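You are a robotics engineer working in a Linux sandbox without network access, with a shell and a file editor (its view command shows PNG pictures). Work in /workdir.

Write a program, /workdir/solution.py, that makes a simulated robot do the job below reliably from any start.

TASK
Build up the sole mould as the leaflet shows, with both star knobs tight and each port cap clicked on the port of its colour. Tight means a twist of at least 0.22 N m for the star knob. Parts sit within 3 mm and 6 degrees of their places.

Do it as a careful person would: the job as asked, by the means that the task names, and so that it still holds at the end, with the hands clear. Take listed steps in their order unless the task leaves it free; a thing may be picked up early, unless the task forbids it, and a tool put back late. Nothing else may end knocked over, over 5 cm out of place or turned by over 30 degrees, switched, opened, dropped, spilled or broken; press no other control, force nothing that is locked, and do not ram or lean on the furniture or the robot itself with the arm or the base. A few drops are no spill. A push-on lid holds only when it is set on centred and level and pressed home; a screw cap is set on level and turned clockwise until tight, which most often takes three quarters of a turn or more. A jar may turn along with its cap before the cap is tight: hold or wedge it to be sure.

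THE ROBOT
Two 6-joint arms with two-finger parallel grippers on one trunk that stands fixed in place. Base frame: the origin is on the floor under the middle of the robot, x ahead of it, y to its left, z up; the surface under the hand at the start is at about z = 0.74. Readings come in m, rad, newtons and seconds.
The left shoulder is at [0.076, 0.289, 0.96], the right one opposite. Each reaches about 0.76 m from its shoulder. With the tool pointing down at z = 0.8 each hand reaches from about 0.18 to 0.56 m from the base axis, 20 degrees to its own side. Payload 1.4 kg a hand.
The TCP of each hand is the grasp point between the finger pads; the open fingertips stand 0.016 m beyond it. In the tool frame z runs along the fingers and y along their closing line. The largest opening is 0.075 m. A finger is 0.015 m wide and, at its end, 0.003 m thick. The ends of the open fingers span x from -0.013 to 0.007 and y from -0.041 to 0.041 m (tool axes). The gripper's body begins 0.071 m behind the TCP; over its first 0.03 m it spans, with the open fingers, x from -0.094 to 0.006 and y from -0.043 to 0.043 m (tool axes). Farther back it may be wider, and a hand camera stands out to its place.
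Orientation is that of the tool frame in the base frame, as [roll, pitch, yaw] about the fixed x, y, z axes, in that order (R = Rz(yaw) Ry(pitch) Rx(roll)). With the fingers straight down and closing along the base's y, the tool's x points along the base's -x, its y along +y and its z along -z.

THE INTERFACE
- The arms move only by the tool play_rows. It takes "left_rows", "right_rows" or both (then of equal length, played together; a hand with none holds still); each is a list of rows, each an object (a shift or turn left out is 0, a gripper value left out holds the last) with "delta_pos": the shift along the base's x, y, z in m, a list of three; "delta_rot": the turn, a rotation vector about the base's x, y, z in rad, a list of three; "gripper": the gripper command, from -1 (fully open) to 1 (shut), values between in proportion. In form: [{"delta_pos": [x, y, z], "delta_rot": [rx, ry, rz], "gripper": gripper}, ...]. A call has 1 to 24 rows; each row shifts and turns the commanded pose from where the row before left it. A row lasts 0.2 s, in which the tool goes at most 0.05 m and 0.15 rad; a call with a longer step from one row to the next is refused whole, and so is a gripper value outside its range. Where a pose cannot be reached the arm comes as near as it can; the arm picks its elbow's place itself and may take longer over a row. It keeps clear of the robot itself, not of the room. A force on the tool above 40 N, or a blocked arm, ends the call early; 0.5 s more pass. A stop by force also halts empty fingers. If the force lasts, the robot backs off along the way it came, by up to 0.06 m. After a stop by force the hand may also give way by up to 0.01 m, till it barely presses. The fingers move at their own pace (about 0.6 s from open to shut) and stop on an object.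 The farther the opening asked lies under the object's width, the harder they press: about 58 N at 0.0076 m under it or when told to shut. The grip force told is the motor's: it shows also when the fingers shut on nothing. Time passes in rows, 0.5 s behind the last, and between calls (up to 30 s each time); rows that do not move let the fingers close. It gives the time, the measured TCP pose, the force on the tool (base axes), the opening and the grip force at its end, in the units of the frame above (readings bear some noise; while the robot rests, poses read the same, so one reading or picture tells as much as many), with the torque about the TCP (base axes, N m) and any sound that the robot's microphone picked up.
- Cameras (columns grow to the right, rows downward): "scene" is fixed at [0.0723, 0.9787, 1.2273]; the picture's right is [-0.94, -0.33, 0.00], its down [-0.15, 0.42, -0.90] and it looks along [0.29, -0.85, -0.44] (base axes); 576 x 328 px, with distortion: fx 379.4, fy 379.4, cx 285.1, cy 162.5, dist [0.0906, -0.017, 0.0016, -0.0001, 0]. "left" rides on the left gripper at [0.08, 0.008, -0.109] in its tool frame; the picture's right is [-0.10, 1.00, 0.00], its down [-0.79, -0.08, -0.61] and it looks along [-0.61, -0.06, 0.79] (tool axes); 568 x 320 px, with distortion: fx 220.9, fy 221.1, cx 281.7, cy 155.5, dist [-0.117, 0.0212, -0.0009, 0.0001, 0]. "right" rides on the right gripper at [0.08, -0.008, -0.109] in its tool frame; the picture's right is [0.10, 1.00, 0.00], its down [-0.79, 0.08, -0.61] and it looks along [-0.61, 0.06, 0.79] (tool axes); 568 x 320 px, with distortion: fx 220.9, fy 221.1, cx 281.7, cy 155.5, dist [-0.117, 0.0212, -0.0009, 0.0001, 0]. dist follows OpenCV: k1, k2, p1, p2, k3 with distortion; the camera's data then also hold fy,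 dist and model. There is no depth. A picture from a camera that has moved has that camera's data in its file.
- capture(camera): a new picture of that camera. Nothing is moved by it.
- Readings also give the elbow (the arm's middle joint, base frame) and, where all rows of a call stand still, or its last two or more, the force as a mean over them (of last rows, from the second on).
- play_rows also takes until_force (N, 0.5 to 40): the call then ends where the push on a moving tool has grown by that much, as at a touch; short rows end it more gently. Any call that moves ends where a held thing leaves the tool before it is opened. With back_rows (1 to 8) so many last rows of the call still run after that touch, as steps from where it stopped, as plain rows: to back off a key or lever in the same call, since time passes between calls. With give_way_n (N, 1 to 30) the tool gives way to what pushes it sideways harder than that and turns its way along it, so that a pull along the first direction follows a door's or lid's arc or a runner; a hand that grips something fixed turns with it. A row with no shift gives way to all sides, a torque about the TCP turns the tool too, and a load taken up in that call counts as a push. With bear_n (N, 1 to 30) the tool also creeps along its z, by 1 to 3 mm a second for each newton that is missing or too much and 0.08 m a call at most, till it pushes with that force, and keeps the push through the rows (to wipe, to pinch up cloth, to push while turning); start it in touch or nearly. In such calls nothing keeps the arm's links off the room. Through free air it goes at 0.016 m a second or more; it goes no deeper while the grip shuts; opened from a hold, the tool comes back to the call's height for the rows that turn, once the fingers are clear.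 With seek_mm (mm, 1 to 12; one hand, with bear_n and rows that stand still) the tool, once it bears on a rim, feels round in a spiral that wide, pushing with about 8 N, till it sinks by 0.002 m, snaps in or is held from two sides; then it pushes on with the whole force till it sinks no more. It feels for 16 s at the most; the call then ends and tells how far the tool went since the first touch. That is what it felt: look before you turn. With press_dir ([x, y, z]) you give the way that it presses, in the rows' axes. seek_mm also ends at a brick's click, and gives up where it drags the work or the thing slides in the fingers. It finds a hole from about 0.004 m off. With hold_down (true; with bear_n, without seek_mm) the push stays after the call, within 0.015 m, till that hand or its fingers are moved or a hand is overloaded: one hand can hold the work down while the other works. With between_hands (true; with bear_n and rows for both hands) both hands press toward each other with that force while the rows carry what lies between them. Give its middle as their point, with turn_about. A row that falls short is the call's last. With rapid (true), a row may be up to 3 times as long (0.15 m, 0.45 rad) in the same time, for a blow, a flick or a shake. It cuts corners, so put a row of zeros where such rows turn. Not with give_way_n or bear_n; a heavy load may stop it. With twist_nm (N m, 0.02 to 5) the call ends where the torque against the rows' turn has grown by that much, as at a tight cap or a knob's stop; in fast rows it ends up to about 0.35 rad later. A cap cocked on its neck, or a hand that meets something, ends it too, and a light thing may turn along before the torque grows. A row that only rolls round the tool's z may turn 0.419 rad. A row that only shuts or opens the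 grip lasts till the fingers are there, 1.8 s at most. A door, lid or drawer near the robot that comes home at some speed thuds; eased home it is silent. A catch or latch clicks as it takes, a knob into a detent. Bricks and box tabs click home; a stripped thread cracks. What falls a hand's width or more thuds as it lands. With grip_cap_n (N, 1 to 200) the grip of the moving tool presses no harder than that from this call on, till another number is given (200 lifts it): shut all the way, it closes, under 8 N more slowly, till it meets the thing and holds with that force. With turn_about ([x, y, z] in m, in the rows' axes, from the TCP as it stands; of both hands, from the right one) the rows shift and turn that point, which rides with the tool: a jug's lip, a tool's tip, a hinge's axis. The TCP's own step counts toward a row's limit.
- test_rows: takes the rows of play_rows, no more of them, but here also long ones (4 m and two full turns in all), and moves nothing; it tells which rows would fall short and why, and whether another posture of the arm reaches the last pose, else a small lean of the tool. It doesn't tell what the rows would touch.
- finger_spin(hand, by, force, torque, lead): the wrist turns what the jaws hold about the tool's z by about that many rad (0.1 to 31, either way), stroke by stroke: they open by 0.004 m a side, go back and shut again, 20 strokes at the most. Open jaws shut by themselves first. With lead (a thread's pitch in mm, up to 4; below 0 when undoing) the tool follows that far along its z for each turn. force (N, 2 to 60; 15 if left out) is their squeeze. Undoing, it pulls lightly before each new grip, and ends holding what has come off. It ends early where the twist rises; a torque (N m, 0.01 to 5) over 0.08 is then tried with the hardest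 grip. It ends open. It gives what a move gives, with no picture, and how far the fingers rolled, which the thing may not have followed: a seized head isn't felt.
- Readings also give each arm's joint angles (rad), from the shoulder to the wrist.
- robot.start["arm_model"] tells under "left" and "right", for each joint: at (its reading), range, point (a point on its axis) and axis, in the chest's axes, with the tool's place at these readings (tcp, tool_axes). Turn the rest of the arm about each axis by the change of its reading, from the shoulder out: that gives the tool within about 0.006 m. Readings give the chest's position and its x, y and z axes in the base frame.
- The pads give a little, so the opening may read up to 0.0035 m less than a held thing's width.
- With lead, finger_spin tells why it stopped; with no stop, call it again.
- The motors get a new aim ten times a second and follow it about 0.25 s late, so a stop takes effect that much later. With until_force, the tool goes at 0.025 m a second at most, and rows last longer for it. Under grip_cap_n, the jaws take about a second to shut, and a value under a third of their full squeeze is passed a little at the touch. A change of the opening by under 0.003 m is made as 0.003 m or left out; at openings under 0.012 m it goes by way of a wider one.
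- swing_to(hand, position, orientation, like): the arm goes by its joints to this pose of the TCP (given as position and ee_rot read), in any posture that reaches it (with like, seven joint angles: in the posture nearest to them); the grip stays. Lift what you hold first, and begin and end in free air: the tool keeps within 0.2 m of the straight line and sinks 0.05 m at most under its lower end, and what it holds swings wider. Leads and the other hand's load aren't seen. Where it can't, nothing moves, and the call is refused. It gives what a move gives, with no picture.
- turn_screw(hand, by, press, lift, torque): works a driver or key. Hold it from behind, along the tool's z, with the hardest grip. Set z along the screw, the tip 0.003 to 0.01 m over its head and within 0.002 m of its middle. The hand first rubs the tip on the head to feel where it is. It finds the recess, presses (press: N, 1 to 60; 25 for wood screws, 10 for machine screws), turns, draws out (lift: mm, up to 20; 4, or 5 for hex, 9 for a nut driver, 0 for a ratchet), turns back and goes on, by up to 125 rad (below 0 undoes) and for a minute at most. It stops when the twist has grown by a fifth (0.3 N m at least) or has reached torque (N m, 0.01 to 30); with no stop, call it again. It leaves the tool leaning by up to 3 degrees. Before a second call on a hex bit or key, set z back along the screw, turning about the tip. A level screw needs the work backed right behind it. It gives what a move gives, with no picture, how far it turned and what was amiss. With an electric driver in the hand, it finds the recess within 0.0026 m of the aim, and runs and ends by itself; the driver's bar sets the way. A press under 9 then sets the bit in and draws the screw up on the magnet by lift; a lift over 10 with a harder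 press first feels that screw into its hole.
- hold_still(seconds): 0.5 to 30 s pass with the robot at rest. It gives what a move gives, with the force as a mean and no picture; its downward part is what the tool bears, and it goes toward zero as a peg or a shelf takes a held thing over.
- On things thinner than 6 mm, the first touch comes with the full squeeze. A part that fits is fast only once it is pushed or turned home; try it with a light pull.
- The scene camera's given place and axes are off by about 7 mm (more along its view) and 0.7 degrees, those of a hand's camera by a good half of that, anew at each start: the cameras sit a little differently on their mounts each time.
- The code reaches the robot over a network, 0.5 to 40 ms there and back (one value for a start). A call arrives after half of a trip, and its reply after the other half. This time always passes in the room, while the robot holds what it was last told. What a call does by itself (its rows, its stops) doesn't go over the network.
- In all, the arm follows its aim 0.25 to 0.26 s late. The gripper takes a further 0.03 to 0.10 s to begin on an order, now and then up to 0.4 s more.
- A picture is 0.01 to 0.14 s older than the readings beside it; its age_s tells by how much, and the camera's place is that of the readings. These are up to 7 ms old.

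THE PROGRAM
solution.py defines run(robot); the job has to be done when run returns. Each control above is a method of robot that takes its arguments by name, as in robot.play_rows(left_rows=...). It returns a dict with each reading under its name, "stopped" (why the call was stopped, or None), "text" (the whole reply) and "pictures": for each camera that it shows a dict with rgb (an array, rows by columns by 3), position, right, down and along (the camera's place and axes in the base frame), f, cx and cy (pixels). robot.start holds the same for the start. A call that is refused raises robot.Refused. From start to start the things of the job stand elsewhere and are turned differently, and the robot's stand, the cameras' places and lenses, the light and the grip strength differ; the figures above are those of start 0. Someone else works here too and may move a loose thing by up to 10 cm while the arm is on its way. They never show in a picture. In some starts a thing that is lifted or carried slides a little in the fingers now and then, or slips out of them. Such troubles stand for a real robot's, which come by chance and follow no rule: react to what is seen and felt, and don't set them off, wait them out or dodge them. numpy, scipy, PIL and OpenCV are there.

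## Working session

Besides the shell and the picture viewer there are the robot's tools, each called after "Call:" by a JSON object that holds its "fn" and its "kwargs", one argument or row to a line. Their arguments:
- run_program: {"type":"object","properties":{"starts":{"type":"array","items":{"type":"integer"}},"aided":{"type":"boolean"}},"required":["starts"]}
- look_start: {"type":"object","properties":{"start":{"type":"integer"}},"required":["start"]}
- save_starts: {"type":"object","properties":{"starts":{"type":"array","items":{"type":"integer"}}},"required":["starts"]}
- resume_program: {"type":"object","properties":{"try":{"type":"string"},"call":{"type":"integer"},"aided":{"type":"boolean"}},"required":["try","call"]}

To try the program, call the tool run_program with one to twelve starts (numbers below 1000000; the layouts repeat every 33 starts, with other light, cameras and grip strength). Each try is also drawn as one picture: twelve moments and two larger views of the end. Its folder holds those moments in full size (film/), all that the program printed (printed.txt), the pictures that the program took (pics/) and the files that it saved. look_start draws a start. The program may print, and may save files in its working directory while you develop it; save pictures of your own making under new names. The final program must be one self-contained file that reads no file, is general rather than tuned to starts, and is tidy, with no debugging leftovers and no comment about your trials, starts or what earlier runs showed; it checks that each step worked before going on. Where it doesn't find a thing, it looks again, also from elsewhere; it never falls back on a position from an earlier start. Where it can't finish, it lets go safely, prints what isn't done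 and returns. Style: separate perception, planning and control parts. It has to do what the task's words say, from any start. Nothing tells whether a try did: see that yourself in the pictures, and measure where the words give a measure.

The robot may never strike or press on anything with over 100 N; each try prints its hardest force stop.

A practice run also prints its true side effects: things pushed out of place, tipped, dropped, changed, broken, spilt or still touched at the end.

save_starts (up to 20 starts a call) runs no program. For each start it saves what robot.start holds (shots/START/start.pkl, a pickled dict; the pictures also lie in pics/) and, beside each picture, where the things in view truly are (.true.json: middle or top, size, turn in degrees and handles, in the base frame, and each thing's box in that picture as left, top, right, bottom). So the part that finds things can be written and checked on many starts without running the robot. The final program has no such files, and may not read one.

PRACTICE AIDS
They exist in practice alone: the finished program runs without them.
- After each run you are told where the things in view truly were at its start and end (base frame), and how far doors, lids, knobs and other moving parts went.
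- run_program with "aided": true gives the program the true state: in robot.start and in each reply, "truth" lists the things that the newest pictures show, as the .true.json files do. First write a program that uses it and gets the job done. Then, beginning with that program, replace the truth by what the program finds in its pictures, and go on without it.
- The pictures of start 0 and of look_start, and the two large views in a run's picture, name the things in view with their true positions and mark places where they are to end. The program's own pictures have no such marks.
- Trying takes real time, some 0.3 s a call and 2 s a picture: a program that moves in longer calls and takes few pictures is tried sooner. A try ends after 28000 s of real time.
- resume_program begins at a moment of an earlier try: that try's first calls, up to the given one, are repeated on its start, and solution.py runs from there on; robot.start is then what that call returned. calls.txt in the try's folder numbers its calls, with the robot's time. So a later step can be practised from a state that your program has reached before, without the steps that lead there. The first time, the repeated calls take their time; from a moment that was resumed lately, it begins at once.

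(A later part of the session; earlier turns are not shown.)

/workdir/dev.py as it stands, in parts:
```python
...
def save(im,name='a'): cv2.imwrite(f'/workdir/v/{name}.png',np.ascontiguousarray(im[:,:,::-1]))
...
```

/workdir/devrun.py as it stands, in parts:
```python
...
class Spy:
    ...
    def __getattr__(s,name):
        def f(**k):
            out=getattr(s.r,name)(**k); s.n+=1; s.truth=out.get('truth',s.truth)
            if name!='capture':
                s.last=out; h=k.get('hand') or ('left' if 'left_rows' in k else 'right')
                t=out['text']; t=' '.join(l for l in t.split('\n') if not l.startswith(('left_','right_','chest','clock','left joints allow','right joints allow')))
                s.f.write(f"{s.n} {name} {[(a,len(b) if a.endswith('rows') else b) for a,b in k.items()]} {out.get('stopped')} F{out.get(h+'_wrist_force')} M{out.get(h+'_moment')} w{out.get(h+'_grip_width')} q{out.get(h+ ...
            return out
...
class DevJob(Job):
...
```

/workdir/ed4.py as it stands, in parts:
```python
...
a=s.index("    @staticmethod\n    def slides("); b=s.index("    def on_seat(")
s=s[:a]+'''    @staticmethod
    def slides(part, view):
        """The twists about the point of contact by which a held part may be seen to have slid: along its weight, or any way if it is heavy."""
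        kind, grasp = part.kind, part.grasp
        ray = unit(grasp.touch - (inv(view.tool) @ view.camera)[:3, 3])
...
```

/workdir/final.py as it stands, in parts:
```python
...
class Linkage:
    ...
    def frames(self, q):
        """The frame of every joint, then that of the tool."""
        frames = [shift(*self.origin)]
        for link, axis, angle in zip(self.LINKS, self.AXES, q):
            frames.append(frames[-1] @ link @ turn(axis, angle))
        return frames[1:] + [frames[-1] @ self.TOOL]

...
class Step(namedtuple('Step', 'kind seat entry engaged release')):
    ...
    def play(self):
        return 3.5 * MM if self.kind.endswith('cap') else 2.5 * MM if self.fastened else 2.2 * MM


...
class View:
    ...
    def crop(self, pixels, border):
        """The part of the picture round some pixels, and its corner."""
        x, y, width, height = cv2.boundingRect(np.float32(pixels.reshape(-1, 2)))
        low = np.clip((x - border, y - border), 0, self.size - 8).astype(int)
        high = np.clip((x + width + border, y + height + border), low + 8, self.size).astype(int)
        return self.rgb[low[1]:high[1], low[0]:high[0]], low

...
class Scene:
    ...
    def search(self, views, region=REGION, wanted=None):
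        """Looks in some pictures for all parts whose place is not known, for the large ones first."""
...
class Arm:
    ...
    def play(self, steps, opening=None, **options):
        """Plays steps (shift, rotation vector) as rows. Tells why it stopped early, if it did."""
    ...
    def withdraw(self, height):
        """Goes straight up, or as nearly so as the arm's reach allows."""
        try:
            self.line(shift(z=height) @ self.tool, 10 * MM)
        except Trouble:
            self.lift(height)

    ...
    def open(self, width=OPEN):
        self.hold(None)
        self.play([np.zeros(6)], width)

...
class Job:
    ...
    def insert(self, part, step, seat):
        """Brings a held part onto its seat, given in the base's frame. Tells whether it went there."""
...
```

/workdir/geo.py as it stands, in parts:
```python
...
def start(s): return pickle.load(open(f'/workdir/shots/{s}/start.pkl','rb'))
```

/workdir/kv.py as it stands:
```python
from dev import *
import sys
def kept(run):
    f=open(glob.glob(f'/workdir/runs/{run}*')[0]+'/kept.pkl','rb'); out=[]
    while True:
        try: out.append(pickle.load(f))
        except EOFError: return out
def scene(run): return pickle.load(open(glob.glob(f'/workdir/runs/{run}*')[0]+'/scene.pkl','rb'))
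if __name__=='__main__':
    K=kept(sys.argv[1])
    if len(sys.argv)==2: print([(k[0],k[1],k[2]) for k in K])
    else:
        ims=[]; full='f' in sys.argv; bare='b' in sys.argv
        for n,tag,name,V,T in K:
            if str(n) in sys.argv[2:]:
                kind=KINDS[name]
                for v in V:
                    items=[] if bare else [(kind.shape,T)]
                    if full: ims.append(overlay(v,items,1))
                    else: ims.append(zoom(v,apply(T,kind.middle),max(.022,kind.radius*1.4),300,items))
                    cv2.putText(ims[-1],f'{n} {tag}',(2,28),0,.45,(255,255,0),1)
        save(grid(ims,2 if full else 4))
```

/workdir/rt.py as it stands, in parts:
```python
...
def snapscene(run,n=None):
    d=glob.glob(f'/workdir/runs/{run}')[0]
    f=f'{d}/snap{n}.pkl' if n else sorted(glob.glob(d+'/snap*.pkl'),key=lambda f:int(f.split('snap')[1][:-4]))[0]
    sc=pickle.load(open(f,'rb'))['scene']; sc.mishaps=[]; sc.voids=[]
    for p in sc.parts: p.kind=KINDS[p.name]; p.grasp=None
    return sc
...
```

View /workdir/v/a.png

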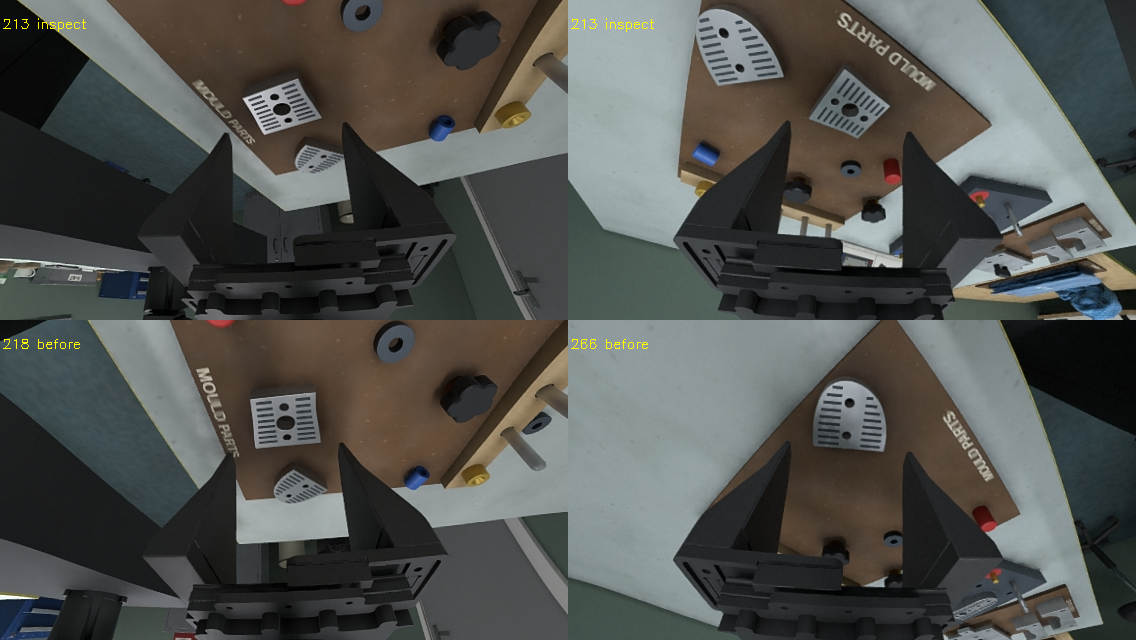

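```bash
cd /workdir && grep -v "lower\|true-est" runs/054_start125/log.txt | cut -c1-160 | awk '/STEP 11/{f=1} f' | head -90; grep -i "heard" runs/054_start125/texts.txt | cut -c1-240
```

```text
[795] STEP 11 sprue t 907.6
[803]   inspect sprue ['0.92', '0.90'] paint 0.99 ends 0.0 lean 180 [ 2.2 -0.2 -0.9]
[803] sprue right tight False cost 13.1 tilt 45 touch [ 3.  0. 13.]
[806]   before 0.96 paint 0.98 [-0.4  1.6 -0.1  0.  -0.   0. ]
[810]   at grasp [ 0.  -0.3 -0.4  0.1  0.2 -0.2]
[811]   width 0.0224 0.024
[815]   in hand 1  0.79 p0.98 e0.0 [-0.3  0.1  0.1 -0.   0.4  0.1] base [ 0.  -0.2 -0.1]
[819]   in hand 1  0.84 p0.98 e0.0 [-0.3 -0.   0.  -0.   0.5  0.1] base [ 0.8 -0.1  0.5]
[835]   inspect sprue ['0.57', '0.14'] paint 0.99 ends 0.0 lean 90 [3.3 0.6 0. ]
[835] sprue left tight False cost 5.7 tilt 52 touch [ 0.  0. 13.]
[839]   before 0.63 paint 0.79 [-0.2  0.1 -0.2  0.   0.   0.7]
[844]   at grasp [-0.2 -0.5  0.4 -0.1 -0.1 -0. ]
[845]   width 0.0224 0.024
[848]   in hand 1  0.79 p0.59 e0.0 [0.7 0.3 0.3 0.1 0.7 0.1] base None
[852]   in hand 1  0.71 p0.98 e0.0 [0.2 0.  0.1 0.  0.3 0.1] base [-0.   0.2 -0.1]
[855]   in hand 1  0.82 p0.98 e0.0 [ 0.  -0.   0.1  0.   0.5  0.1] base [-0.1 -0.1 -0.1]
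[859]   over seat [ 0.   0.2  2.  -0.   0.2  0. ]
[863]   fitted True -0.3
[873]   on seat 2 0.84 paint 0.98 ends 0.0 height -0.4
[874]   TRUE sprue [50.7 -0.1 35. ] z [24. 46.] tilt 0 yaw 259.0
[874] snap
[874] STEP 12 collar t 1014.1
[883]   inspect collar ['0.82', '0.75'] paint 0.65 ends 0.0 lean 0 [ 0.  -0.4  0.5]
[883] collar left tight False cost 2.2 tilt 15 touch [ 0.  0. 13.]
[888]   before 0.78 paint 0.95 [-0.3  0.1 -0.  -0.   0.   0. ]
[893]   at grasp [-0.5  0.4 -0.4 -0.1  0.1 -0. ]
[894]   width 0.0228 0.024
[897]   in hand 1  0.61 p0.93 e0.0 [ 0.6  0.2  0.1 -0.1  0.3 -0.1] base None
[901]   in hand 1  0.90 p0.95 e0.0 [-0.1 -0.  -0.1  0.   0.3  0. ] base [ 0.3  0.5 -0.1]
[904]   in hand 1  0.87 p0.95 e0.0 [ 0.1 -0.1 -0.1  0.   0.1  0. ] base [0.1 0.2 0.1]
[908]   over seat [-0.6  0.4  2.6  0.   0.1  0. ]
[917]   fitted True -1.0
[925]   on seat 2 0.85 paint 0.84 ends 0.0 height 0.5
[926]   TRUE collar [-113.1   -0.8   36. ] z [32. 40.] tilt 0 yaw 89.0
[926] snap
[926] STEP 13 collar t 1082.3
[934]   inspect collar ['0.77', '0.62'] paint 0.93 ends 0.0 lean 0 [0.5 0.5 0. ]
[934] collar right tight False cost 4.1 tilt 30 touch [-2.  0. 13.]
[938]   before 0.69 paint 0.95 [-0.1 -0.7 -0.   0.   0.   0. ]
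[942]   at grasp [ 0.4  0.2  0.  -0.1  0.   0.1]
[943]   width 0.022 0.024
[946]   in hand 1  0.70 p0.89 e0.0 [-0.6 -0.2 -0.  -0.1 -0.3 -0.2] base None
[949]   in hand 1  0.60 p0.93 e0.0 [ 0.1 -0.  -0.  -0.  -0.  -0. ] base [-0.1 -0.2  0.6]
[952]   in hand 1  0.77 p0.95 e0.0 [ 0.4  0.2  0.1  0.  -0.   0. ] base [ 0.3 -0.3  0.4]
[954]   over seat [-0.3 -0.2  2.5  0.   0.2 -0.1]
[959]   fitted False 14.1
[964]   in hand 1  0.93 p0.95 e0.0 [ 0.4  0.4  0.2  0.  -0.   0.1] base [-0.9  0.5  0.5]
[968]   over seat [-0.4  0.5  2.9  0.1  0.   0. ]
[975]   fitted True -1.2
[983]   on seat 2 0.88 paint 0.97 ends 0.0 height 0.6
[984]   TRUE collar [-112.8    0.2   36. ] z [32. 40.] tilt 0 yaw 83.0
[984]   TRUE collar [114.    0.5  36. ] z [32. 40.] tilt 0 yaw 297.0
[984] snap
[984] STEP 14 knob t 1141.8
[992]   inspect knob ['0.63', '0.71'] paint 0.80 ends 0.0 lean 89 [0.7 0.6 0.3]
[992] knob left tight False cost 10.0 tilt 7 touch [0. 0. 3.]
[996]   before 0.63 paint 0.67 [-0.5 -0.6 -0.1  0.  -0.   0.2]
[1001]   at grasp [ 0.7 -0.2  0.9 -0.1 -0.1  0. ]
[1002]   width 0.0327 0.035
[1005]   in hand 1  0.75 p0.61 e0.0 [-1.2  0.2  0.   1.8 -0.4  0.7] base [-0.  0. -0.]
[1010]   in hand 1  0.54 p0.64 e0.0 [ 0.1  0.   0.   0.2  0.1 -0.1] base [-0.1 -0.2 -0.3]
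[1026]   inspect knob ['0.12'] paint 0.61 ends 0.0 lean 90 [0.3 0.1 0.2]
[1047]   inspect knob [] None
[1055]   inspect knob ['0.20'] paint 0.01 ends 0.0 lean 58 [12.2 -2.8  6.4]
[1062]   inspect knob [] None
[1069]   inspect knob [] None
[1076]   inspect knob ['0.19'] paint 0.45 ends 0.0 lean 58 [-2.  -4.1  9.5]
[1101]   inspect knob ['0.33'] paint 0.66 ends 0.0 lean 0 [-1.6 -0.5 -4.6]
[1108]   inspect knob [] None
[1115]   inspect knob ['0.32'] paint 0.47 ends 0.0 lean 54 [-19.9  -6.4  26. ]
[1122]   inspect knob [] None
[1129]   inspect knob ['0.27'] paint 0.38 ends 0.0 lean 49 [ 7.8  0.3 25.8]
[1235]   inspect knob ['0.22', '0.39'] paint 0.92 ends 0.0 lean 90 [ 0.7 -0.1  0.5]
[1240]   inspect knob ['0.36'] paint 0.78 ends 0.0 lean 91 [0.5 0.1 0.8]
[1244]   inspect knob ['0.37'] paint 0.72 ends 0.0 lean 91 [ 0.5 -0.   0.8]
[1347]   inspect knob ['0.21', '0.42'] paint 0.92 ends 0.0 lean 90 [ 0.4 -0.1  0.5]
[1352]   inspect knob ['0.36'] paint 0.79 ends 0.0 lean 90 [0.1 0.3 0.6]
[1356]   inspect knob ['0.33'] paint 0.73 ends 0.0 lean 90 [ 0.4 -0.   0.7]
[1356] Traceback (most recent call last):
  File "/workdir/devrun.py", line 69, in full
    try: stage()
         ~~~~~^^
  File "/workdir/sol.py", line 2649, in build
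    self.install(*done[name][-1])
    ~~~~~~~~~~~~^^^^^^^^^^^^^^^^^
  File "/workdir/devrun.py", line 50, in install
    Job.install(s,part,step); s.truly(step.kind)
    ~~~~~~~~~~~^^^^^^^^^^^^^
  File "/workdir/sol.py", line 2571, in install
    self.locate(part, step)
980 play_rows [('right_rows', 1)] None F[-1.0, -1.0, -2.0] M[0.1, 0.03, 0.01] w0.0384 q[0.867, 0.988, 0.0, 0.934, 1.059, 1.108, 1.936] | heard: thud, thud
```

```bash
cd /workdir && awk '$1>=968 && $1<=984' runs/054_start125/texts.txt | cut -c1-230; awk -F'[][]' '$2>=964 && $2<=983' runs/054_start125/log.txt | cut -c1-150; python kv.py 054_start125 964 983 1026 1235 1352
```

```text
968 play_rows [('right_rows', 1)] None F[0.3, 0.2, -0.3] M[-0.02, 0.01, 0.02] w0.0213 q[0.871, 1.035, 0.0, 1.04, 0.866, 1.094, 1.939] | 
969 play_rows [('right_rows', 3)] None F[-3.0, -2.4, 0.6] M[-0.05, -0.02, 0.01] w0.0213 q[0.871, 1.038, 0.0, 1.049, 0.852, 1.093, 1.939] | 
970 play_rows [('right_rows', 2)] None F[-0.2, -2.2, 2.2] M[-0.03, -0.02, -0.02] w0.0213 q[0.873, 1.044, 0.0, 1.035, 0.862, 1.094, 1.939] | 
971 play_rows [('right_rows', 5)] None F[4.4, 6.1, -0.1] M[-0.05, 0.06, 0.04] w0.0213 q[0.869, 1.056, 0.0, 1.049, 0.841, 1.103, 1.936] | 
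972 play_rows [('right_rows', 4)] None F[5.7, 5.5, 2.4] M[-0.06, 0.06, -0.05] w0.0213 q[0.867, 1.065, 0.0, 1.059, 0.819, 1.098, 1.936] | 
973 play_rows [('right_rows', 1)] None F[-0.8, -1.4, 2.3] M[-0.05, 0.01, -0.02] w0.0213 q[0.871, 1.065, 0.0, 1.059, 0.819, 1.098, 1.937] | 
974 play_rows [('right_rows', 24)] None F[-1.6, 2.3, 3.1] M[-0.01, 0.04, -0.03] w0.0213 q[0.866, 1.065, 0.0, 1.061, 0.817, 1.105, 1.939] | 
975 play_rows [('right_rows', 3)] None F[-0.4, -0.7, 2.3] M[-0.03, -0.01, -0.02] w0.0213 q[0.869, 1.066, 0.0, 1.059, 0.817, 1.098, 1.939] | 
976 play_rows [('right_rows', 1)] None F[-0.8, -1.4, 0.7] M[0.07, 0.0, 0.02] w0.0384 q[0.869, 1.066, 0.0, 1.054, 0.808, 1.103, 1.939] | 
977 play_rows [('right_rows', 4)] None F[-1.4, -1.3, -0.2] M[0.04, 0.03, 0.05] w0.0384 q[0.869, 1.031, 0.0, 1.023, 0.932, 1.107, 1.936] | 
978 play_rows [('right_rows', 1)] None F[0.9, -0.4, -1.0] M[0.05, 0.04, 0.04] w0.0384 q[0.869, 1.031, 0.0, 1.025, 0.93, 1.107, 1.936] | 
980 play_rows [('right_rows', 1)] None F[-1.0, -1.0, -2.0] M[0.1, 0.03, 0.01] w0.0384 q[0.867, 0.988, 0.0, 0.934, 1.059, 1.108, 1.936] | heard: thud, thud
981 play_rows [('right_rows', 5)] None F[1.7, 2.4, 0.3] M[-0.05, 0.06, -0.06] w0.0749 q[0.993, 0.929, 0.0, 1.059, 1.143, 1.606, 1.758] | 
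982 play_rows [('right_rows', 1)] None F[1.3, 2.0, 0.5] M[0.0, -0.02, -0.01] w0.0749 q[0.993, 0.929, 0.0, 1.059, 1.145, 1.606, 1.759] | 
[964]   in hand 1  0.93 p0.95 e0.0 [ 0.4  0.4  0.2  0.  -0.   0.1] base [-0.9  0.5  0.5]
[964]       true-est (tool axes) [-1.  -0.6 -0.6] tilt 1 est 0.8
[968]   over seat [-0.4  0.5  2.9  0.1  0.   0. ]
[969]     lower 0 N [ 0.2  0.7 15.3  0.4 -0.1  0.1] -0.8
[970]     lower 0 N [-0.4  1.2 15.1  0.1  0.1  0.2] -3.0
[971]     lower 2 N [ 1.9 -1.2  5.6 -0.3 -0.2  0. ] -1.8
[972]     lower 2 N [ 2.1 -1.1 -0.5  0.1 -0.1 -0. ] -2.3
[973]     lower 2 N [ 0.8 -0.6 -1.2  0.  -0.1  0. ] -2.7
[975]   fitted True -1.2
[983]   on seat 2 0.88 paint 0.97 ends 0.0 height 0.6
```

View /workdir/v/a.png

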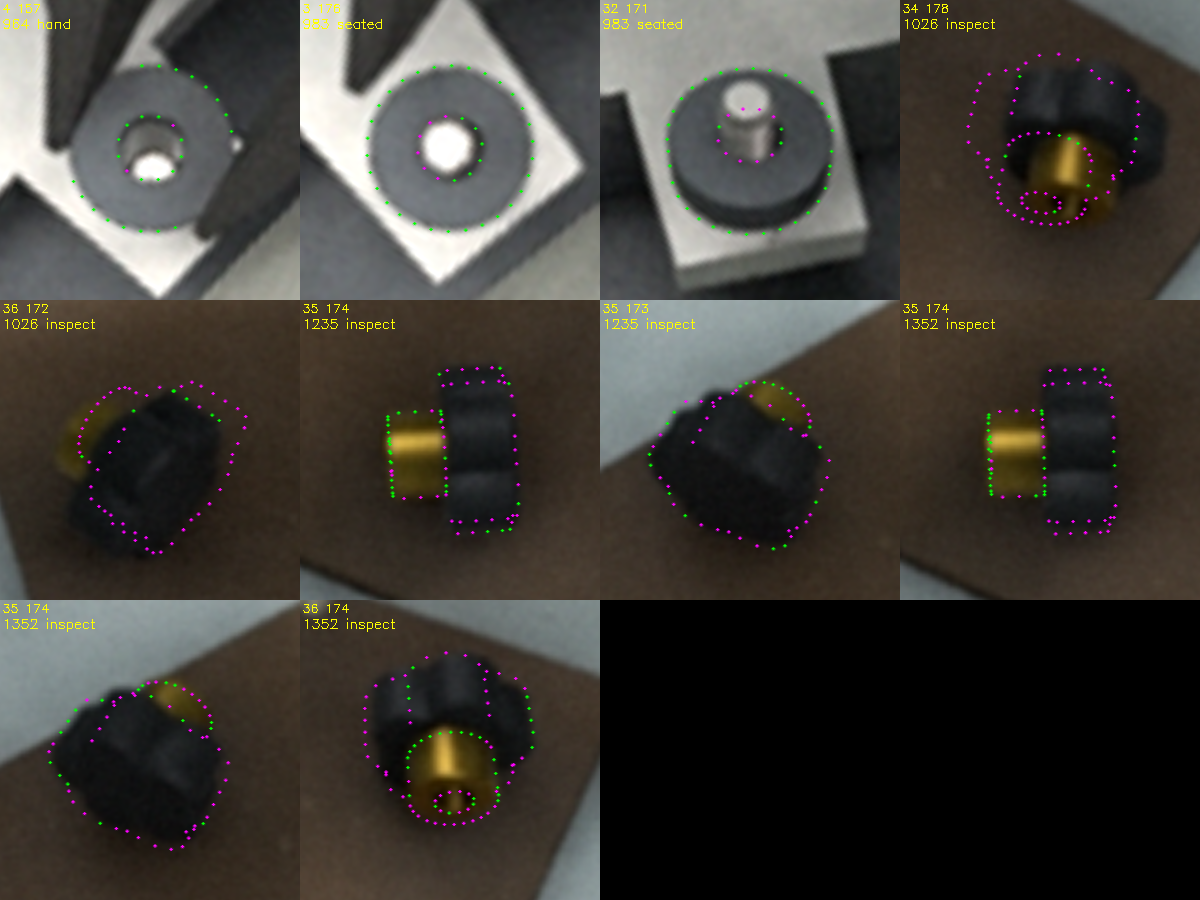

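```bash
cd /workdir && python kv.py 054_start125 952 964 983 f b; grep -n "def edge_field" -B2 -A22 src/d_vision.py; grep -n "class Edges" -A75 src/d_vision.py; grep -n "def judge" -A22 src/e_scene.py
```

```text
151-
152-
153:def edge_field(image, blur):
154-    """Edge directions as doubled angles, of length near 1 wherever there is clear contrast."""
155-    image = cv2.GaussianBlur(image.astype(np.float32), (0, 0), .7)
156-    gx, gy = (cv2.Sobel(image, cv2.CV_32F, *order) / 8 for order in ((1, 0), (0, 1)))
157-    xx, yy, xy = (gx * gx).mean(2), (gy * gy).mean(2), (gx * gy).mean(2)
158-    field = np.dstack([xx - yy, 2 * xy]) / (xx + yy + 30)[..., None]
159-    return cv2.GaussianBlur(field, (0, 0), blur)
160-
161-
162-def doubled(normals):
163-    x, y = normals.T
164-    return np.c_[x * x - y * y, 2 * x * y]
165-
166-
167-def search_pose(views, shape, T, doubt, surroundings=Solids([]), blurs=(4, 3, 2, 1.5, 1), own_gripper=True):
168-    """Narrows a widely uncertain pose down by scoring random poses against the pictures' edges."""
169-    random = np.random.default_rng(0)
170-    for blur in blurs:
171-        twists = random.multivariate_normal(np.zeros(6), doubt, 3000 if blur == blurs[0] else 1000)
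172-        twists[0] = 0
173-        score = sum(Edges(v, shape, T, v.blockers + surroundings if own_gripper else surroundings).agreement(twists, blur)
174-                    for v in views)
175-        best = twists[np.argsort(-score, kind='stable')[:12]]
90:class Edges:
91-    """A shape's edges in one view, each paired with the best contrast step across it."""
92-
93-    def __init__(self, view, shape, T, blockers):
94-        body = inv(view.camera) @ T
95-        points, tangents = shape.outline(inv(body)[:3, 3])
96-        keep = view.shows(apply(T, points), blockers)
97-        self.view, self.points, seen = view, points[keep], apply(body, points[keep])
98-        self.pixels = view.pixels(seen)
99-        slopes = np.stack([view.pixels(seen + e) - self.pixels for e in np.eye(3) * 1e-5], -1) / 1e-5
100-        ways = unit(np.einsum('nij,nj->ni', slopes, tangents[keep] @ body[:3, :3].T))
101-        self.normals = ways[:, ::-1] * (1, -1)
102-        self.gains = np.einsum('ni,nij->nj', self.normals, slopes) * seen[:, 2:]
103-        self.slopes = slopes @ body[:3, :3]
104-        self.offsets, self.strength = np.zeros((2, len(seen)))
105-
106-    def agreement(self, twists, blur):
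107-        """For each small displacement of the shape, how many of its edges meet like edges in the picture."""
108-        if not len(self.points):
109-            return np.zeros(len(twists))
110-        thin = 1 + len(self.points) // 150
111-        slopes, points = self.slopes[::thin], self.points[::thin]
112-        slopes = np.dstack([slopes, np.cross(points[:, None], slopes)]).astype(np.float32)
113-        pixels = np.float32(self.pixels[::thin]) + np.tensordot(np.float32(twists), slopes, (1, 2))
114-        image, corner = self.view.crop(pixels, 3 * blur + 3)
115-        field = View.sample(edge_field(image, blur), pixels - np.float32(corner))
116-        return thin * np.tensordot(field, np.float32(doubled(self.normals[::thin])), 2)
117-
118-    def pair(self, reach):
119-        """Looks for the contrast steps within so many pixels."""
120-        if not len(self.points):
121-            return self
122-        ways, steps = self.normals[:, ::-1] * (-1, 1), np.arange(-reach - 1.5, reach + 1.6, .5)
123-        lines = self.pixels[:, None] + steps[:, None] * self.normals[:, None]
124-        image, corner = self.view.crop(lines, 4)
125-        light = cv2.LUT(image, View.LIGHT)
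126-        profile = sum(View.sample(light, lines - corner + k * ways[:, None], cv2.INTER_CUBIC) for k in (-1, 0, 1)) / 3
127-        slope, steps = norm(profile[:, 2:] - profile[:, :-2]), steps[1:-1]
128-        contrast = 75 * slope / np.sqrt(abs(profile[:, 1:-1].mean(2)) + .004)
129-        peak = (slope[:, 1:-1] >= slope[:, 2:]) & (slope[:, 1:-1] >= slope[:, :-2])
130-        score = peak * contrast[:, 1:-1] * np.exp(-.5 * (steps[1:-1] / (.7 * reach)) ** 2)
131-        rows, best = np.arange(len(score)), score.argmax(1) + 1
132-        a, b, c = (slope[rows, best + k] for k in (-1, 0, 1))
133-        self.offsets = steps[best] + .25 * np.clip((a - c) / np.minimum(a - 2 * b + c, -1e-9), -1, 1)
134-        self.strength = contrast[rows, best] * peak[rows, best - 1]
135-        return self
136-
137-    def misses(self, T):
138-        """How far each edge lies from its contrast step, in pixels, and how the pose changes that."""
139-        body = inv(self.view.camera) @ T
140-        seen = apply(body, self.points)
141-        pull = self.gains @ body[:3, :3] / seen[:, 2:]
142-        return (self.gains * seen).sum(1) / seen[:, 2] - self.offsets, np.c_[pull, np.cross(self.points, pull)]
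143-
144-    def equations(self, T, scale):
145-        miss, J = self.misses(T)
146-        weight = np.clip(self.strength / 4 - .5, 0, 1) / (1 + (miss / scale) ** 2) ** 2 / max(scale, .5) ** 2
147-        return J.T @ (weight[:, None] * J), J.T @ (weight * miss)
148-
149-    def hits(self, T):
150-        return (abs(self.misses(T)[0]) < .6) & (self.strength > 4)
151-
152-
153-def edge_field(image, blur):
154-    """Edge directions as doubled angles, of length near 1 wherever there is clear contrast."""
155-    image = cv2.GaussianBlur(image.astype(np.float32), (0, 0), .7)
156-    gx, gy = (cv2.Sobel(image, cv2.CV_32F, *order) / 8 for order in ((1, 0), (0, 1)))
157-    xx, yy, xy = (gx * gx).mean(2), (gy * gy).mean(2), (gx * gy).mean(2)
158-    field = np.dstack([xx - yy, 2 * xy]) / (xx + yy + 30)[..., None]
159-    return cv2.GaussianBlur(field, (0, 0), blur)
160-
161-
162-def doubled(normals):
163-    x, y = normals.T
164-    return np.c_[x * x - y * y, 2 * x * y]
165-
368:    def judge(views, kind, fit, surroundings):
369-        """Rates a fit by its edges, by the colour within them and by how that colour ends at them."""
370-        points, inner, steps = apply(fit.pose, kind.body), [[0]], [[0]]
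371-        for view in views:
372-            def like(pixels):
373-                return likeness(view.colours(pixels), kind.paint)
374-
375-            edges = Edges(view, kind.shape, fit.pose, view.blockers + surroundings)
376-            inner.append(like(view.project(points[view.shows(points, view.blockers + surroundings)])))
377-            steps.append(abs(like(edges.pixels + 2 * edges.normals) - like(edges.pixels - 2 * edges.normals)))
378-        paint, contrast = np.concatenate(inner).mean(), np.concatenate(steps).mean()
379-        ends = sum(end_evidence(view, kind, fit.pose, view.blockers + surroundings) for view in views) if kind.ends else 0
380-        hits = fit.hits
381-        if kind.paint == 'steel' and abs(fit.pose[2, 2]) < .5:
382-            rods = [rod for view in views for rod in rod_evidence(view, fit.pose, view.blockers + surroundings)]
383-            hits = .35 * hits + .75 * fit.edges * np.mean(rods or [0])
384-        return Find((hits - .4 * fit.edges + 10 * ends) * paint, fit.pose, hits / max(fit.edges, 6 + 8 * len(views)), paint, contrast, ends)
385-
386-    def settle_fit(self, views, kind, T, surroundings, ground):
387-        """Fits a part that rests near pose T. On uneven ground it may lean."""
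388-        corners = apply(T, kind.corners)
389-        level = np.ptp(ground.widened(4 * MM).at(corners)) < MM and abs(corners[:, 2].min() - ground.at(corners[0])) < 2 * MM
390-        finds = [fit_pose(views, kind.shape, T, doubt_about(T, kind.middle, (3, 3, .4), (.4, .4, 8)), surroundings)]
```

View /workdir/v/a.png

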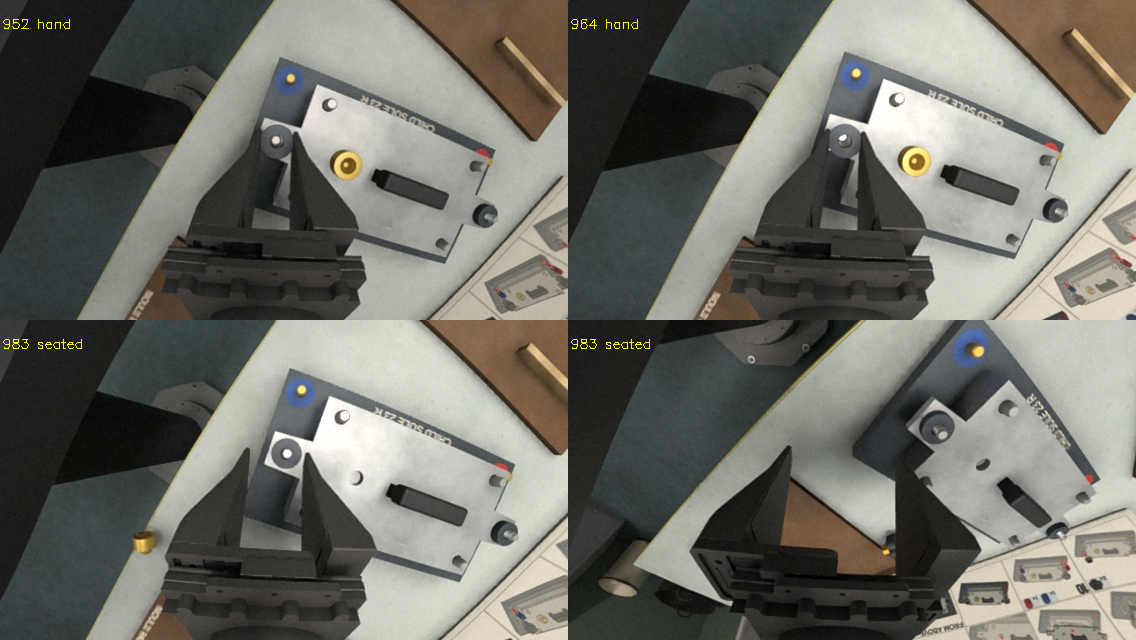

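```bash
cd /workdir && cat ex3.py; for r in runs/054_* runs/044_* runs/036_*; do echo -n "$(basename $r) "; grep "TRUE collar \[-11\|TRUE sprue" $r/log.txt | sed 's/.*TRUE \(.\).*yaw \(.*\)\.0/\1\2/' | tr '\n' ' '; echo; done | paste - - -; ls runs | tail -24 | head -12
```

```text
from devrun import *
def collar(job,hand):
    tr=job.spy.capture(camera=hand)['truth']; tr=tr['things'] if isinstance(tr,dict) else tr
    c=apply(job.scene.base,(-.113,0,.036))
    b=[t for t in tr if t['name']=='clamp collar' and norm(t['centre']-c)<.02]
    return '?' if not b else 'L' if b[0]['tilt']>0 or b[0]['foot_top_z'][1]>.8025 else '.'
def trials(robot,snap,hand,variants,n=12):
    job=DevJob(robot,snap); arm=job.arms[hand]; T0=arm.tool; c=apply(job.scene.base,(-.113,0,.036)); rng=np.random.default_rng(0)
    for name,f in variants.items():
        out=''
        for i in range(n):
            a=rng.uniform(0,6.3); T=shift(*(np.cos(a)*MM,np.sin(a)*MM,0))@T0
            arm.line(shift(z=5*MM)@arm.tool); arm.settle(shift(z=5*MM)@T,.4*MM,2)
            arm.lower(T,c,lambda h:0 if h<0 else 4)
            f(arm,T,c); arm.line(shift(z=3*MM)@T0); out+=collar(job,hand)
            arm.settle(T0,.7*MM); arm.close()
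        print(name,out)
def v0(arm,T,c): arm.bear(arm.tool); arm.open(.038)
def v1(arm,T,c): arm.rub(T,c); arm.bear(arm.tool); arm.open(.038)
def v2(arm,T,c): arm.rub(T,c); arm.open(.038)
def v3(arm,T,c):
    arm.wind([arm.wound(shift(z=-2*MM)@T,2*way+(0,0,-4),c) for way in (*arm.STIRS,np.zeros(3))]); arm.open(.038)
054_start100 s-260 c-81 c-81 s-260 s-260 	054_start117 s-259 c77 c77 s-259 s-259 	054_start123 s-50 c-25 c-25 s-50 s-50 
054_start124 s0 c113 c113 s0 s0 	054_start125 s259 c89 c83 	054_start126 s196 c-27 c-27 s196 s196 
054_start127 s108 c193 c193 s108 s108 	054_start128 s-71 c-84 c-84 s-71 s-71 	054_start129 s-31 c-226 c-226 s-31 s-31 
054_start130 s-23 c-22 c-24 s-144 s-144 	054_start131 s182 c20 s182 s182 	054_start99 s-178 c-25 c-24 s-178 
044_start81 s-11 c306 c306 s-11 s-11 	044_start82 s-66 c-31 c-31 s-66 s-66 	044_start83 s232 c188 c188 s232 s232 
044_start84 s-222 c-221 c-221 	044_start85 s-61 c68 c68 s-61 s-61 	044_start86 s261 c280 c280 
044_start87 s259 c-9 c-9 s259 s259 	044_start88 s-10 c43 c43 s-10 s-10 	044_start89 s1 c78 c78 s1 s1 
044_start90 s-56 c-84 c-84 s-56 	044_start91 s13 c-53 c-53 	044_start92 
036_start36 s109 c223 c223 s109 s109 	036_start37 s-48 c36 c36 s-48 s-48 	036_start38 s202 c126 c126 s202 s202 
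036_start40 s280 c146 c146 s280 s280 	036_start41 s106 c154 c154 s-173 s-173 	036_start42 s-259 c-334 c-334 s-259 s-259 
036_start43 s349 c46 c46 s349 s349 	036_start44 s-60 c15 c15 s-60 s-60 	036_start45 s258 c202 c202 s258 s258 
036_start46 s-68 c-267 c-267 s-68 s-68 	036_start47 s-28 c-89 c-89 	036_start68 s7 c-51 c-51 s7 s7 
044_start90
044_start91
044_start92
045_start86
046_start84
047_start84
048_start84
049_start84
050_start84
051_start87
052_start84
053_start86
```

```bash
cd /workdir && ls runs/052_start84 runs/051_start87; cat runs/052_start84/solution.py runs/052_start84/printed.txt runs/051_start87/solution.py runs/051_start87/printed.txt 2>/dev/null | cut -c1-200; head -3 runs/052_start84/calls.txt; grep -v "lower\|true-est" runs/054_start130/log.txt | cut -c1-130 | awk '/STEP 12/{f=1} /STEP 16/{f=0} f' | grep "fitted\|TRUE\|knob\|STEP\|stroke" | head -60
```

```text
runs/051_start87:
calls.txt
film
film.png
kept.pkl
log.txt
pics
printed.txt
solution.py
texts.txt

runs/052_start84:
calls.txt
film
film.png
kept.pkl
log.txt
pics
printed.txt
solution.py
texts.txt
import sys; sys.path.insert(0,'/workdir')
from ex2 import *
def run(robot):
    job,kn=job84(robot); arm=job.arms['left']; T0=arm.tool
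    def back():
        job.travel('left',shift(z=HOVER)@T0,.052); arm.line(shift(z=3*MM)@T0); arm.settle(T0,.7*MM); arm.close()
    for more,plans in ((65,[(.134,.5,24),(.125,.3,16)]),(-8,[(.134,.5,24),(.125,.3,16)])):
        arm.bear(arm.tool); arm.open(.052); arm.line(shift(z=HOVER)@arm.tool,10*MM)
        if more>0: job.turn_knob(kn[0],more/360)
        else:
            hand,first,span=Planner(job.scene,kn[0]).stroke(kn[0].kind,job.scene.base@kn[0].seat); B=job.scene.base@kn[0].seat; first=turn(2,-.5)@first
            job.travel(hand,shift(z=HOVER)@B@first,.052); arm.line(shift(z=3*MM)@B@first); arm.settle(B@first,.7*MM); arm.close(); y=yaw_of(arm.tool)
            arm.sweep([B@turn(2,-more*DEG*f)@first for f in (.5,1.12)],1.); print('back',(yaw_of(arm.tool)-y)/DEG); arm.bear(arm.tool); arm.open(.052); arm.line(shift(z=HOVER)@arm.tool,10*MM)
        back(); many(job,.113,plans)
(0.134, 0.5) ok 24 72.0
(0.125, 0.3) ok 16 61.0
back 9.798213852274927
(0.134, 0.5) ok 24 75.0
(0.125, 0.3) ok 16 64.0
import sys; sys.path.insert(0,'/workdir')
from ex3 import *
def run(robot):
    trials(robot,('044_start87',845),'left',dict(norub=v0,now=v1,pressed=v2,hard=v3),16)
norub LL.LLLL.LL.LL.L.
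now ..LL............
pressed ................
hard ................
1 1.7 s play_rows
2 2.6 s play_rows
3 3.4 s play_rows
[820] STEP 12 collar t 947.0
[1025]   fitted False 12.3
[1039]   fitted False 12.1
[1053]   fitted False 11.9
[1071]   fitted True -0.6
[1080]   TRUE collar [-112.8    0.4   36. ] z [32. 40.] tilt 0 yaw -22.0
[1080] STEP 13 collar t 1228.7
[1116]   fitted False 15.7
[1131]   fitted True -0.4
[1141]   TRUE collar [113.   -1.4  36. ] z [32. 40.] tilt 0 yaw -117.0
[1141]   TRUE collar [-112.8    0.4   36. ] z [32. 40.] tilt 0 yaw -24.0
[1141] STEP 14 knob t 1294.4
[1148]   inspect knob ['0.80', '0.77'] paint 0.96 ends 0.0 lean 0 [-0.9 -0.   0.4]
[1148] knob left tight False cost 4.0 tilt 37 touch [0. 0. 3.]
[1179]   fitted True 6.3
[1183]   TRUE knob [-112.8    0.4   60. ] z [47. 72.] tilt 0 yaw 1.0
[1183] STEP 15 knob t 1346.0
[1191]   inspect knob ['0.88', '0.88'] paint 0.95 ends 0.0 lean 0 [-0.3 -0.2  0.3]
[1191] knob left tight False cost 0.0 tilt 0 touch [0. 0. 3.]
[1224]   fitted True 6.3
[1228]   TRUE knob [-112.8    0.4   60. ] z [47. 72.] tilt 0 yaw 1.0
[1228]   TRUE knob [112.8  -0.4  60. ] z [47. 72.] tilt 0 yaw -70.0
[1237]   stroke 100 False 0.0329 0.04
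[1246]   stroke 101 False 0.0319 0.08
[1254]   stroke 101 False 0.0329 0.12
[1263]   stroke 100 False 0.0325 0.13
[1272]   stroke 100 False 0.0319 0.07
[1280]   stroke 100 False 0.0327 0.09
[1289]   stroke 100 False 0.0325 0.07
[1296]   stroke 100 False 0.0319 0.1
[1303]   stroke 100 False 0.0327 0.06
[1310]   stroke 100 False 0.0324 0.06
[1319]   stroke 100 False 0.0319 0.09
[1327]   stroke 100 False 0.033 0.06
[1336]   stroke 101 False 0.0325 -0.06
[1345]   stroke 100 False 0.0321 0.07
[1353]   stroke 100 False 0.0329 0.08
[1362]   stroke 99 False 0.0319 0.06
[1369]   stroke 100 False 0.0323 0.13
[1377]   stroke 100 False 0.033 0.09
[1386]   stroke 99 False 0.0325 0.13
[1395]   stroke 101 False 0.0323 0.14
[1404]   stroke 83 False 0.033 0.1
[1407] knob False 0.8
[1414]   stroke 186 False 0.0325 0.03
[1422]   stroke 186 False 0.0323 0.06
[1431]   stroke 185 False 0.0319 0.04
[1438]   stroke 186 False 0.0318 0.12
[1444]   stroke 186 False 0.0321 0.03
[1452]   stroke 185 False 0.0325 0.05
[1460]   stroke 185 False 0.0325 0.09
[1469]   stroke 186 False 0.0323 0.06
[1476]   stroke 185 False 0.0319 0.11
[1484]   stroke 185 False 0.0319 0.07
[1491]   stroke 185 False 0.0319 0.06
[1499]   stroke 84 True 0.0316 -0.05
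[1502] knob True 0.6
[1511]   stroke 18 True 0.0327 -0.08
[1514] knob True 0.7
[1523]   stroke 2 True 0.0319 0.05
```

```bash
cd /workdir && cat > a10.py <<'E'
from rt import *
import re
np.set_printoptions(precision=1,suppress=True)
for d in sorted(glob.glob('/workdir/runs/054_*')):
    log=open(d+'/log.txt').read(); tx={int(l.split()[0]):l for l in open(d+'/texts.txt')}
    sc=snapscene(d.split('/')[-1])
    seg=log[log.find('STEP 12'):log.find('STEP 14')]
    for m in re.finditer(r'\[(\d+)\]   fitted True',seg):
        n=int(m[1]); h='left' if 'left_rows' in tx[n] else 'right'
        def T(k):
            q=np.array(eval(re.search(r' q(\[.*?\])',tx[k])[1])); q=np.r_[q[0],q[1],q[3],q[4],q[5]-np.pi/2,q[6]]
            return sc.calibration.linkages[h].frames(q)[-1]
        grasp=re.findall(r'collar (?:left|right) tight \w+ cost \S+ (tilt \d+ touch .*)',seg[:m.start()])[-1]
        print(d[-8:],n,h,grasp,'rub',(T(n)[:3,3]-T(n-2)[:3,3])*1e3,'open',(T(n+1)[:3,3]-T(n)[:3,3])*1e3,re.search(r'F\[.*?\]',tx[n])[0],re.search(r'F\[.*?\]',tx[n+1])[0],re.search(r' w(\S+)',tx[n])[1])
E
python a10.py
```

```text
start100 960 left tilt 0 touch [ 0.  0. 13.] rub [ 0.4  1.3 -0.4] open [-0.2 -0.   0.1] F[-6.9, 2.6, 2.6] F[0.2, 0.0, 0.0] 0.0224
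start100 1019 left tilt 0 touch [ 0.  0. 13.] rub [-0.1  0.7  0.2] open [ 0.4 -0.1 -0.4] F[4.3, 1.7, 0.0] F[-0.7, -0.4, 0.5] 0.0224
start117 909 right tilt 0 touch [ 0.  0. 13.] rub [ 0.3 -0.4  0.2] open [0. 0. 0.] F[0.9, 1.0, 2.8] F[0.3, 0.1, 1.1] 0.0221
start117 954 left tilt 22 touch [ 3.  0. 13.] rub [ 0.2 -0.1 -0.4] open [0.8 0.9 0.2] F[-4.5, 0.5, 2.1] F[0.7, -0.6, 0.1] 0.0211
start123 919 left tilt 30 touch [ 3.  0. 13.] rub [0.2 1.1 0.4] open [-0.5 -0.1 -0. ] F[0.4, -0.1, 1.6] F[-0.4, -0.2, 0.9] 0.0211
start123 966 left tilt 0 touch [ 0.  0. 13.] rub [-0.7  0.5 -0.6] open [-0.  -0.3  0. ] F[-0.2, -1.0, 3.2] F[-0.3, -0.9, 2.0] 0.0228
start124 1234 left tilt 0 touch [ 0.  0. 13.] rub [ 0.2 -0.6 -0.1] open [-0.5  0.9  0.1] F[-5.3, 1.0, 2.4] F[2.3, -0.4, -0.2] 0.0226
start124 1287 right tilt 15 touch [ 0.  0. 13.] rub [-0.6  0.8 -0.5] open [-0.8 -1.5 -2. ] F[-1.2, -0.6, 0.0] F[0.4, -0.3, 0.9] 0.0211
start125 917 left tilt 15 touch [ 0.  0. 13.] rub [1.7 0.5 1.8] open [-1.1 -0.3 -1.5] F[3.1, -0.9, 1.8] F[-1.0, 0.4, 1.2] 0.0228
start125 975 right tilt 30 touch [-2.  0. 13.] rub [ 1.2 -0.3 -0.4] open [2.6 2.1 1.5] F[-0.4, -0.7, 2.3] F[-0.8, -1.4, 0.7] 0.0213
start126 886 left tilt 30 touch [ 3.  0. 13.] rub [ 0.1  0.  -0.5] open [-0.3  0.7 -0.2] F[-0.8, -0.7, 4.0] F[0.5, -0.9, 4.0] 0.0222
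start126 932 right tilt 7 touch [ 0.  0. 13.] rub [ 0.3  0.  -0.6] open [-0.1 -2.4 -0.2] F[-3.0, -2.6, 0.6] F[-3.7, -3.1, 1.8] 0.022
start127 883 left tilt 8 touch [ 0.  0. 13.] rub [ 0.8 -0.2 -0.4] open [-0.3 -0.  -0.3] F[1.9, -0.6, 0.4] F[1.5, 0.3, 1.4] 0.0223
start127 1153 left tilt 0 touch [ 0.  0. 13.] rub [0.1 1.7 0.1] open [-0.3  0.2 -0.5] F[1.4, -0.4, 3.3] F[0.5, -0.1, 1.3] 0.0224
start128 815 right tilt 0 touch [ 0.  0. 13.] rub [ 0.2  0.1 -0.8] open [-0.4 -0.7 -2.7] F[-1.2, -1.2, 2.7] F[-0.3, 0.3, 1.2] 0.0226
start128 890 left tilt 24 touch [-2.  0. 13.] rub [-0.9  0.8  0.2] open [ 0.3 -0.8 -2. ] F[0.7, -0.3, 0.5] F[-1.0, -1.0, 0.5] 0.0213
start129 907 left tilt 30 touch [ 3.  0. 13.] rub [-0.7  2.3 -0.3] open [-4.1 -2.  -4.1] F[-0.6, 1.2, 1.9] F[2.9, -0.6, 0.9] 0.0228
start129 973 left tilt 15 touch [ 0.  0. 13.] rub [-0.4  0.5  0.6] open [-2.5 -1.9 -0.4] F[0.0, -0.1, 1.9] F[-1.3, 0.0, 3.5] 0.0212
start130 1071 left tilt 22 touch [-2.  0. 13.] rub [0.4 1.7 0.2] open [ 3.  -2.3  0.3] F[2.8, 0.3, 2.3] F[1.3, 0.5, 2.7] 0.0211
start130 1131 left tilt 0 touch [ 0.  0. 13.] rub [-0.3 -0.3 -0.3] open [ 2.2  0.8 -0.4] F[-1.7, -0.5, 2.5] F[-1.5, 0.4, 0.2] 0.0226
start131 869 left tilt 0 touch [ 0.  0. 13.] rub [-0.5  0.7 -1.4] open [-2.2  1.1 -1.9] F[2.1, -1.4, 2.2] F[-0.2, -0.8, 1.0] 0.0215
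start131 958 right tilt 0 touch [ 0.  0. 13.] rub [ 0.1 -1.4 -1.2] open [-1.9 -1.7 -1.2] F[3.7, 6.1, 2.3] F[0.1, 0.5, 2.6] 0.0211
_start99 872 right tilt 15 touch [ 3.  0. 13.] rub [0.7 0.4 0. ] open [ 1.1 -0.8 -0.2] F[-1.2, -3.5, 2.9] F[-1.1, -1.9, 1.7] 0.0211
_start99 921 left tilt 7 touch [ 0.  0. 13.] rub [ 0.2 -1.3 -0. ] open [2.8 1.1 0.2] F[1.8, -0.6, 3.3] F[2.0, -1.0, 2.6] 0.0212
```

```bash
cd /workdir && cat > ex4.py <<'E'
from devrun import *
def state(job,hand='right'):
    tr=job.spy.capture(camera=hand)['truth']; tr=tr['things'] if isinstance(tr,dict) else tr
    return [(t['name'][:5],*np.round(np.array(t['centre'])*1e3).astype(int).tolist(),round(t['yaw']),t['tilt']) for t in tr if t['name'] in('sprue bush','clamp collar','core plate')]
E
cat > solution.py <<'E'
import sys; sys.path.insert(0,'/workdir')
from ex4 import *
def run(robot):
    job=DevJob(robot,('054_start125',926)); arm=job.arms['right']
    print(state(job)); arm.open(.038); print(state(job)); arm.withdraw(.04); print(state(job)); arm.play([np.zeros(6)]); print(state(job))
E
```

```text
(no output)
```

Call:
{"fn": "resume_program", "kwargs": {
  "try": "runs/054_start125",
  "call": 975,
  "aided": true
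}}

```text
start 125: the program ran to its end; ended at 1138 s after 7 calls; force stops 0; side effects: none; picture: runs/055_start125/film.png
truly, at the start (base frame, m): mould base middle [0.437, 0.218, 0.775], turned -165.0 degrees; outer side ring middle [0.305, 0.534, 0.76], turned 86.0 degrees; inner side ring middle [0.432, 0.521, 0.76], turned -91.0 degrees; core plate middle [0.539, 0.518, 0.774], turned -91.0 degrees; heel insert middle [0.358, -0.029, 0.754], turned -28.0 degrees; waist insert middle [0.362, -0.1, 0.754], turned -90.0 degrees; toe insert middle [0.362, -0.183, 0.754], turned -90.0 degrees; vent plug middle [0.415, 0.01, 0.755], turned -158.0 degrees; guide pin middle [0.565, 0.0, 0.777], turned -90.0 degrees; guide pin middle [0.565, -0.042, 0.777], turned -90.0 degrees; guide pin middle [0.565, -0.084, 0.777], turned -90.0 degrees; guide pin middle [0.565, -0.126, 0.777], turned -90.0 degrees; sprue bush middle [0.649, -0.135, 0.751], turned 16.0 degrees; clamp collar middle [0.447, -0.082, 0.752], turned 124.0 degrees; clamp collar middle [0.43, -0.183, 0.752], turned 94.0 degrees; star knob middle [0.486, 0.053, 0.757], turned -3.0 degrees
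truly, at the end (base frame, m): mould base middle [0.437, 0.218, 0.775], turned -165.0 degrees; outer side ring middle [0.429, 0.245, 0.774], turned -165.0 degrees; inner side ring middle [0.444, 0.191, 0.774], turned -165.0 degrees; core plate middle [0.436, 0.218, 0.8], turned -165.0 degrees; heel insert middle [0.487, 0.232, 0.768], turned -165.0 degrees; waist insert middle [0.44, 0.219, 0.768], turned -164.0 degrees; toe insert middle [0.39, 0.205, 0.768], turned -165.0 degrees; vent plug middle [0.44, 0.219, 0.769], turned 53.0 degrees; guide pin middle [0.502, 0.28, 0.775], turned -161.0 degrees; guide pin middle [0.348, 0.238, 0.775], turned -152.0 degrees; guide pin middle [0.525, 0.198, 0.775], turned -153.0 degrees; clamp collar middle [0.546, 0.247, 0.798], turned -82.0 degrees; clamp collar middle [0.327, 0.188, 0.798], turned 132.0 degrees; star knob middle [0.486, 0.053, 0.757], turned -3.0 degrees; star knob middle [0.497, -0.084, 0.76], turned -90.0 degrees; red port cap middle [0.508, -0.131, 0.757], turned 56.0 degrees
[('core ', 436, 218, 800, -165, 0), ('sprue', 388, 205, 797, 94, 0), ('clamp', 546, 248, 798, -76, 0), ('clamp', 328, 188, 798, 140, 0)]
[('core ', 436, 217, 800, -165, 0), ('sprue', 385, 202, 802, 100, 23), ('clamp', 545, 247, 799, -83, 6), ('clamp', 327, 188, 799, 132, 7)]
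[('core ', 436, 218, 800, -165, 0), ('sprue', 429, 120, 752, 161, 2), ('clamp', 546, 247, 798, -82, 0), ('clamp', 327, 188, 798, 132, 0)]
[('core ', 436, 218, 800, -165, 0), ('sprue', 429, 120, 751, 158, 0), ('clamp', 546, 247, 798, -82, 0), ('clamp', 327, 188, 798, 132, 0)]
```

```bash
cd /workdir && ls runs/055_start125/pics && cat runs/055_start125/texts.txt | cut -c1-200 && python - <<'E'
import sys; sys.path.insert(0,'/workdir')
from PIL import Image
import glob
fs=sorted(glob.glob('/workdir/runs/055_start125/pics/*.png'))[:2]
ims=[Image.open(f).crop((220,50,420,220)).resize((600,510),Image.LANCZOS) for f in fs]
o=Image.new('RGB',(1200,510)); [o.paste(im,(600*i,0)) for i,im in enumerate(ims)]; o.save('/workdir/v/a.png'); print(fs)
E
```

```text
1033_right.json
1033_right.png
1035_right.json
1035_right.png
1037_right.json
1037_right.png
1039_right.json
1039_right.png
928 play_rows [('right_rows', 1)] None F[-1.2, -1.6, 0.7] M[0.1, 0.01, 0.0] w0.0384 q[0.869, 1.066, 0.0, 1.054, 0.81, 1.103, 1.939] | 
930 play_rows [('right_rows', 4)] None F[-0.9, -0.1, -1.4] M[0.05, 0.05, -0.04] w0.0384 q[0.867, 1.033, 0.0, 1.018, 0.935, 1.108, 1.936] | 
932 play_rows [('right_rows', 1)] None F[-0.3, 0.5, -1.2] M[0.06, 0.02, 0.03] w0.0384 q[0.869, 1.033, 0.0, 1.018, 0.935, 1.108, 1.936] | 
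['/workdir/runs/055_start125/pics/1033_right.png', '/workdir/runs/055_start125/pics/1035_right.png']
```

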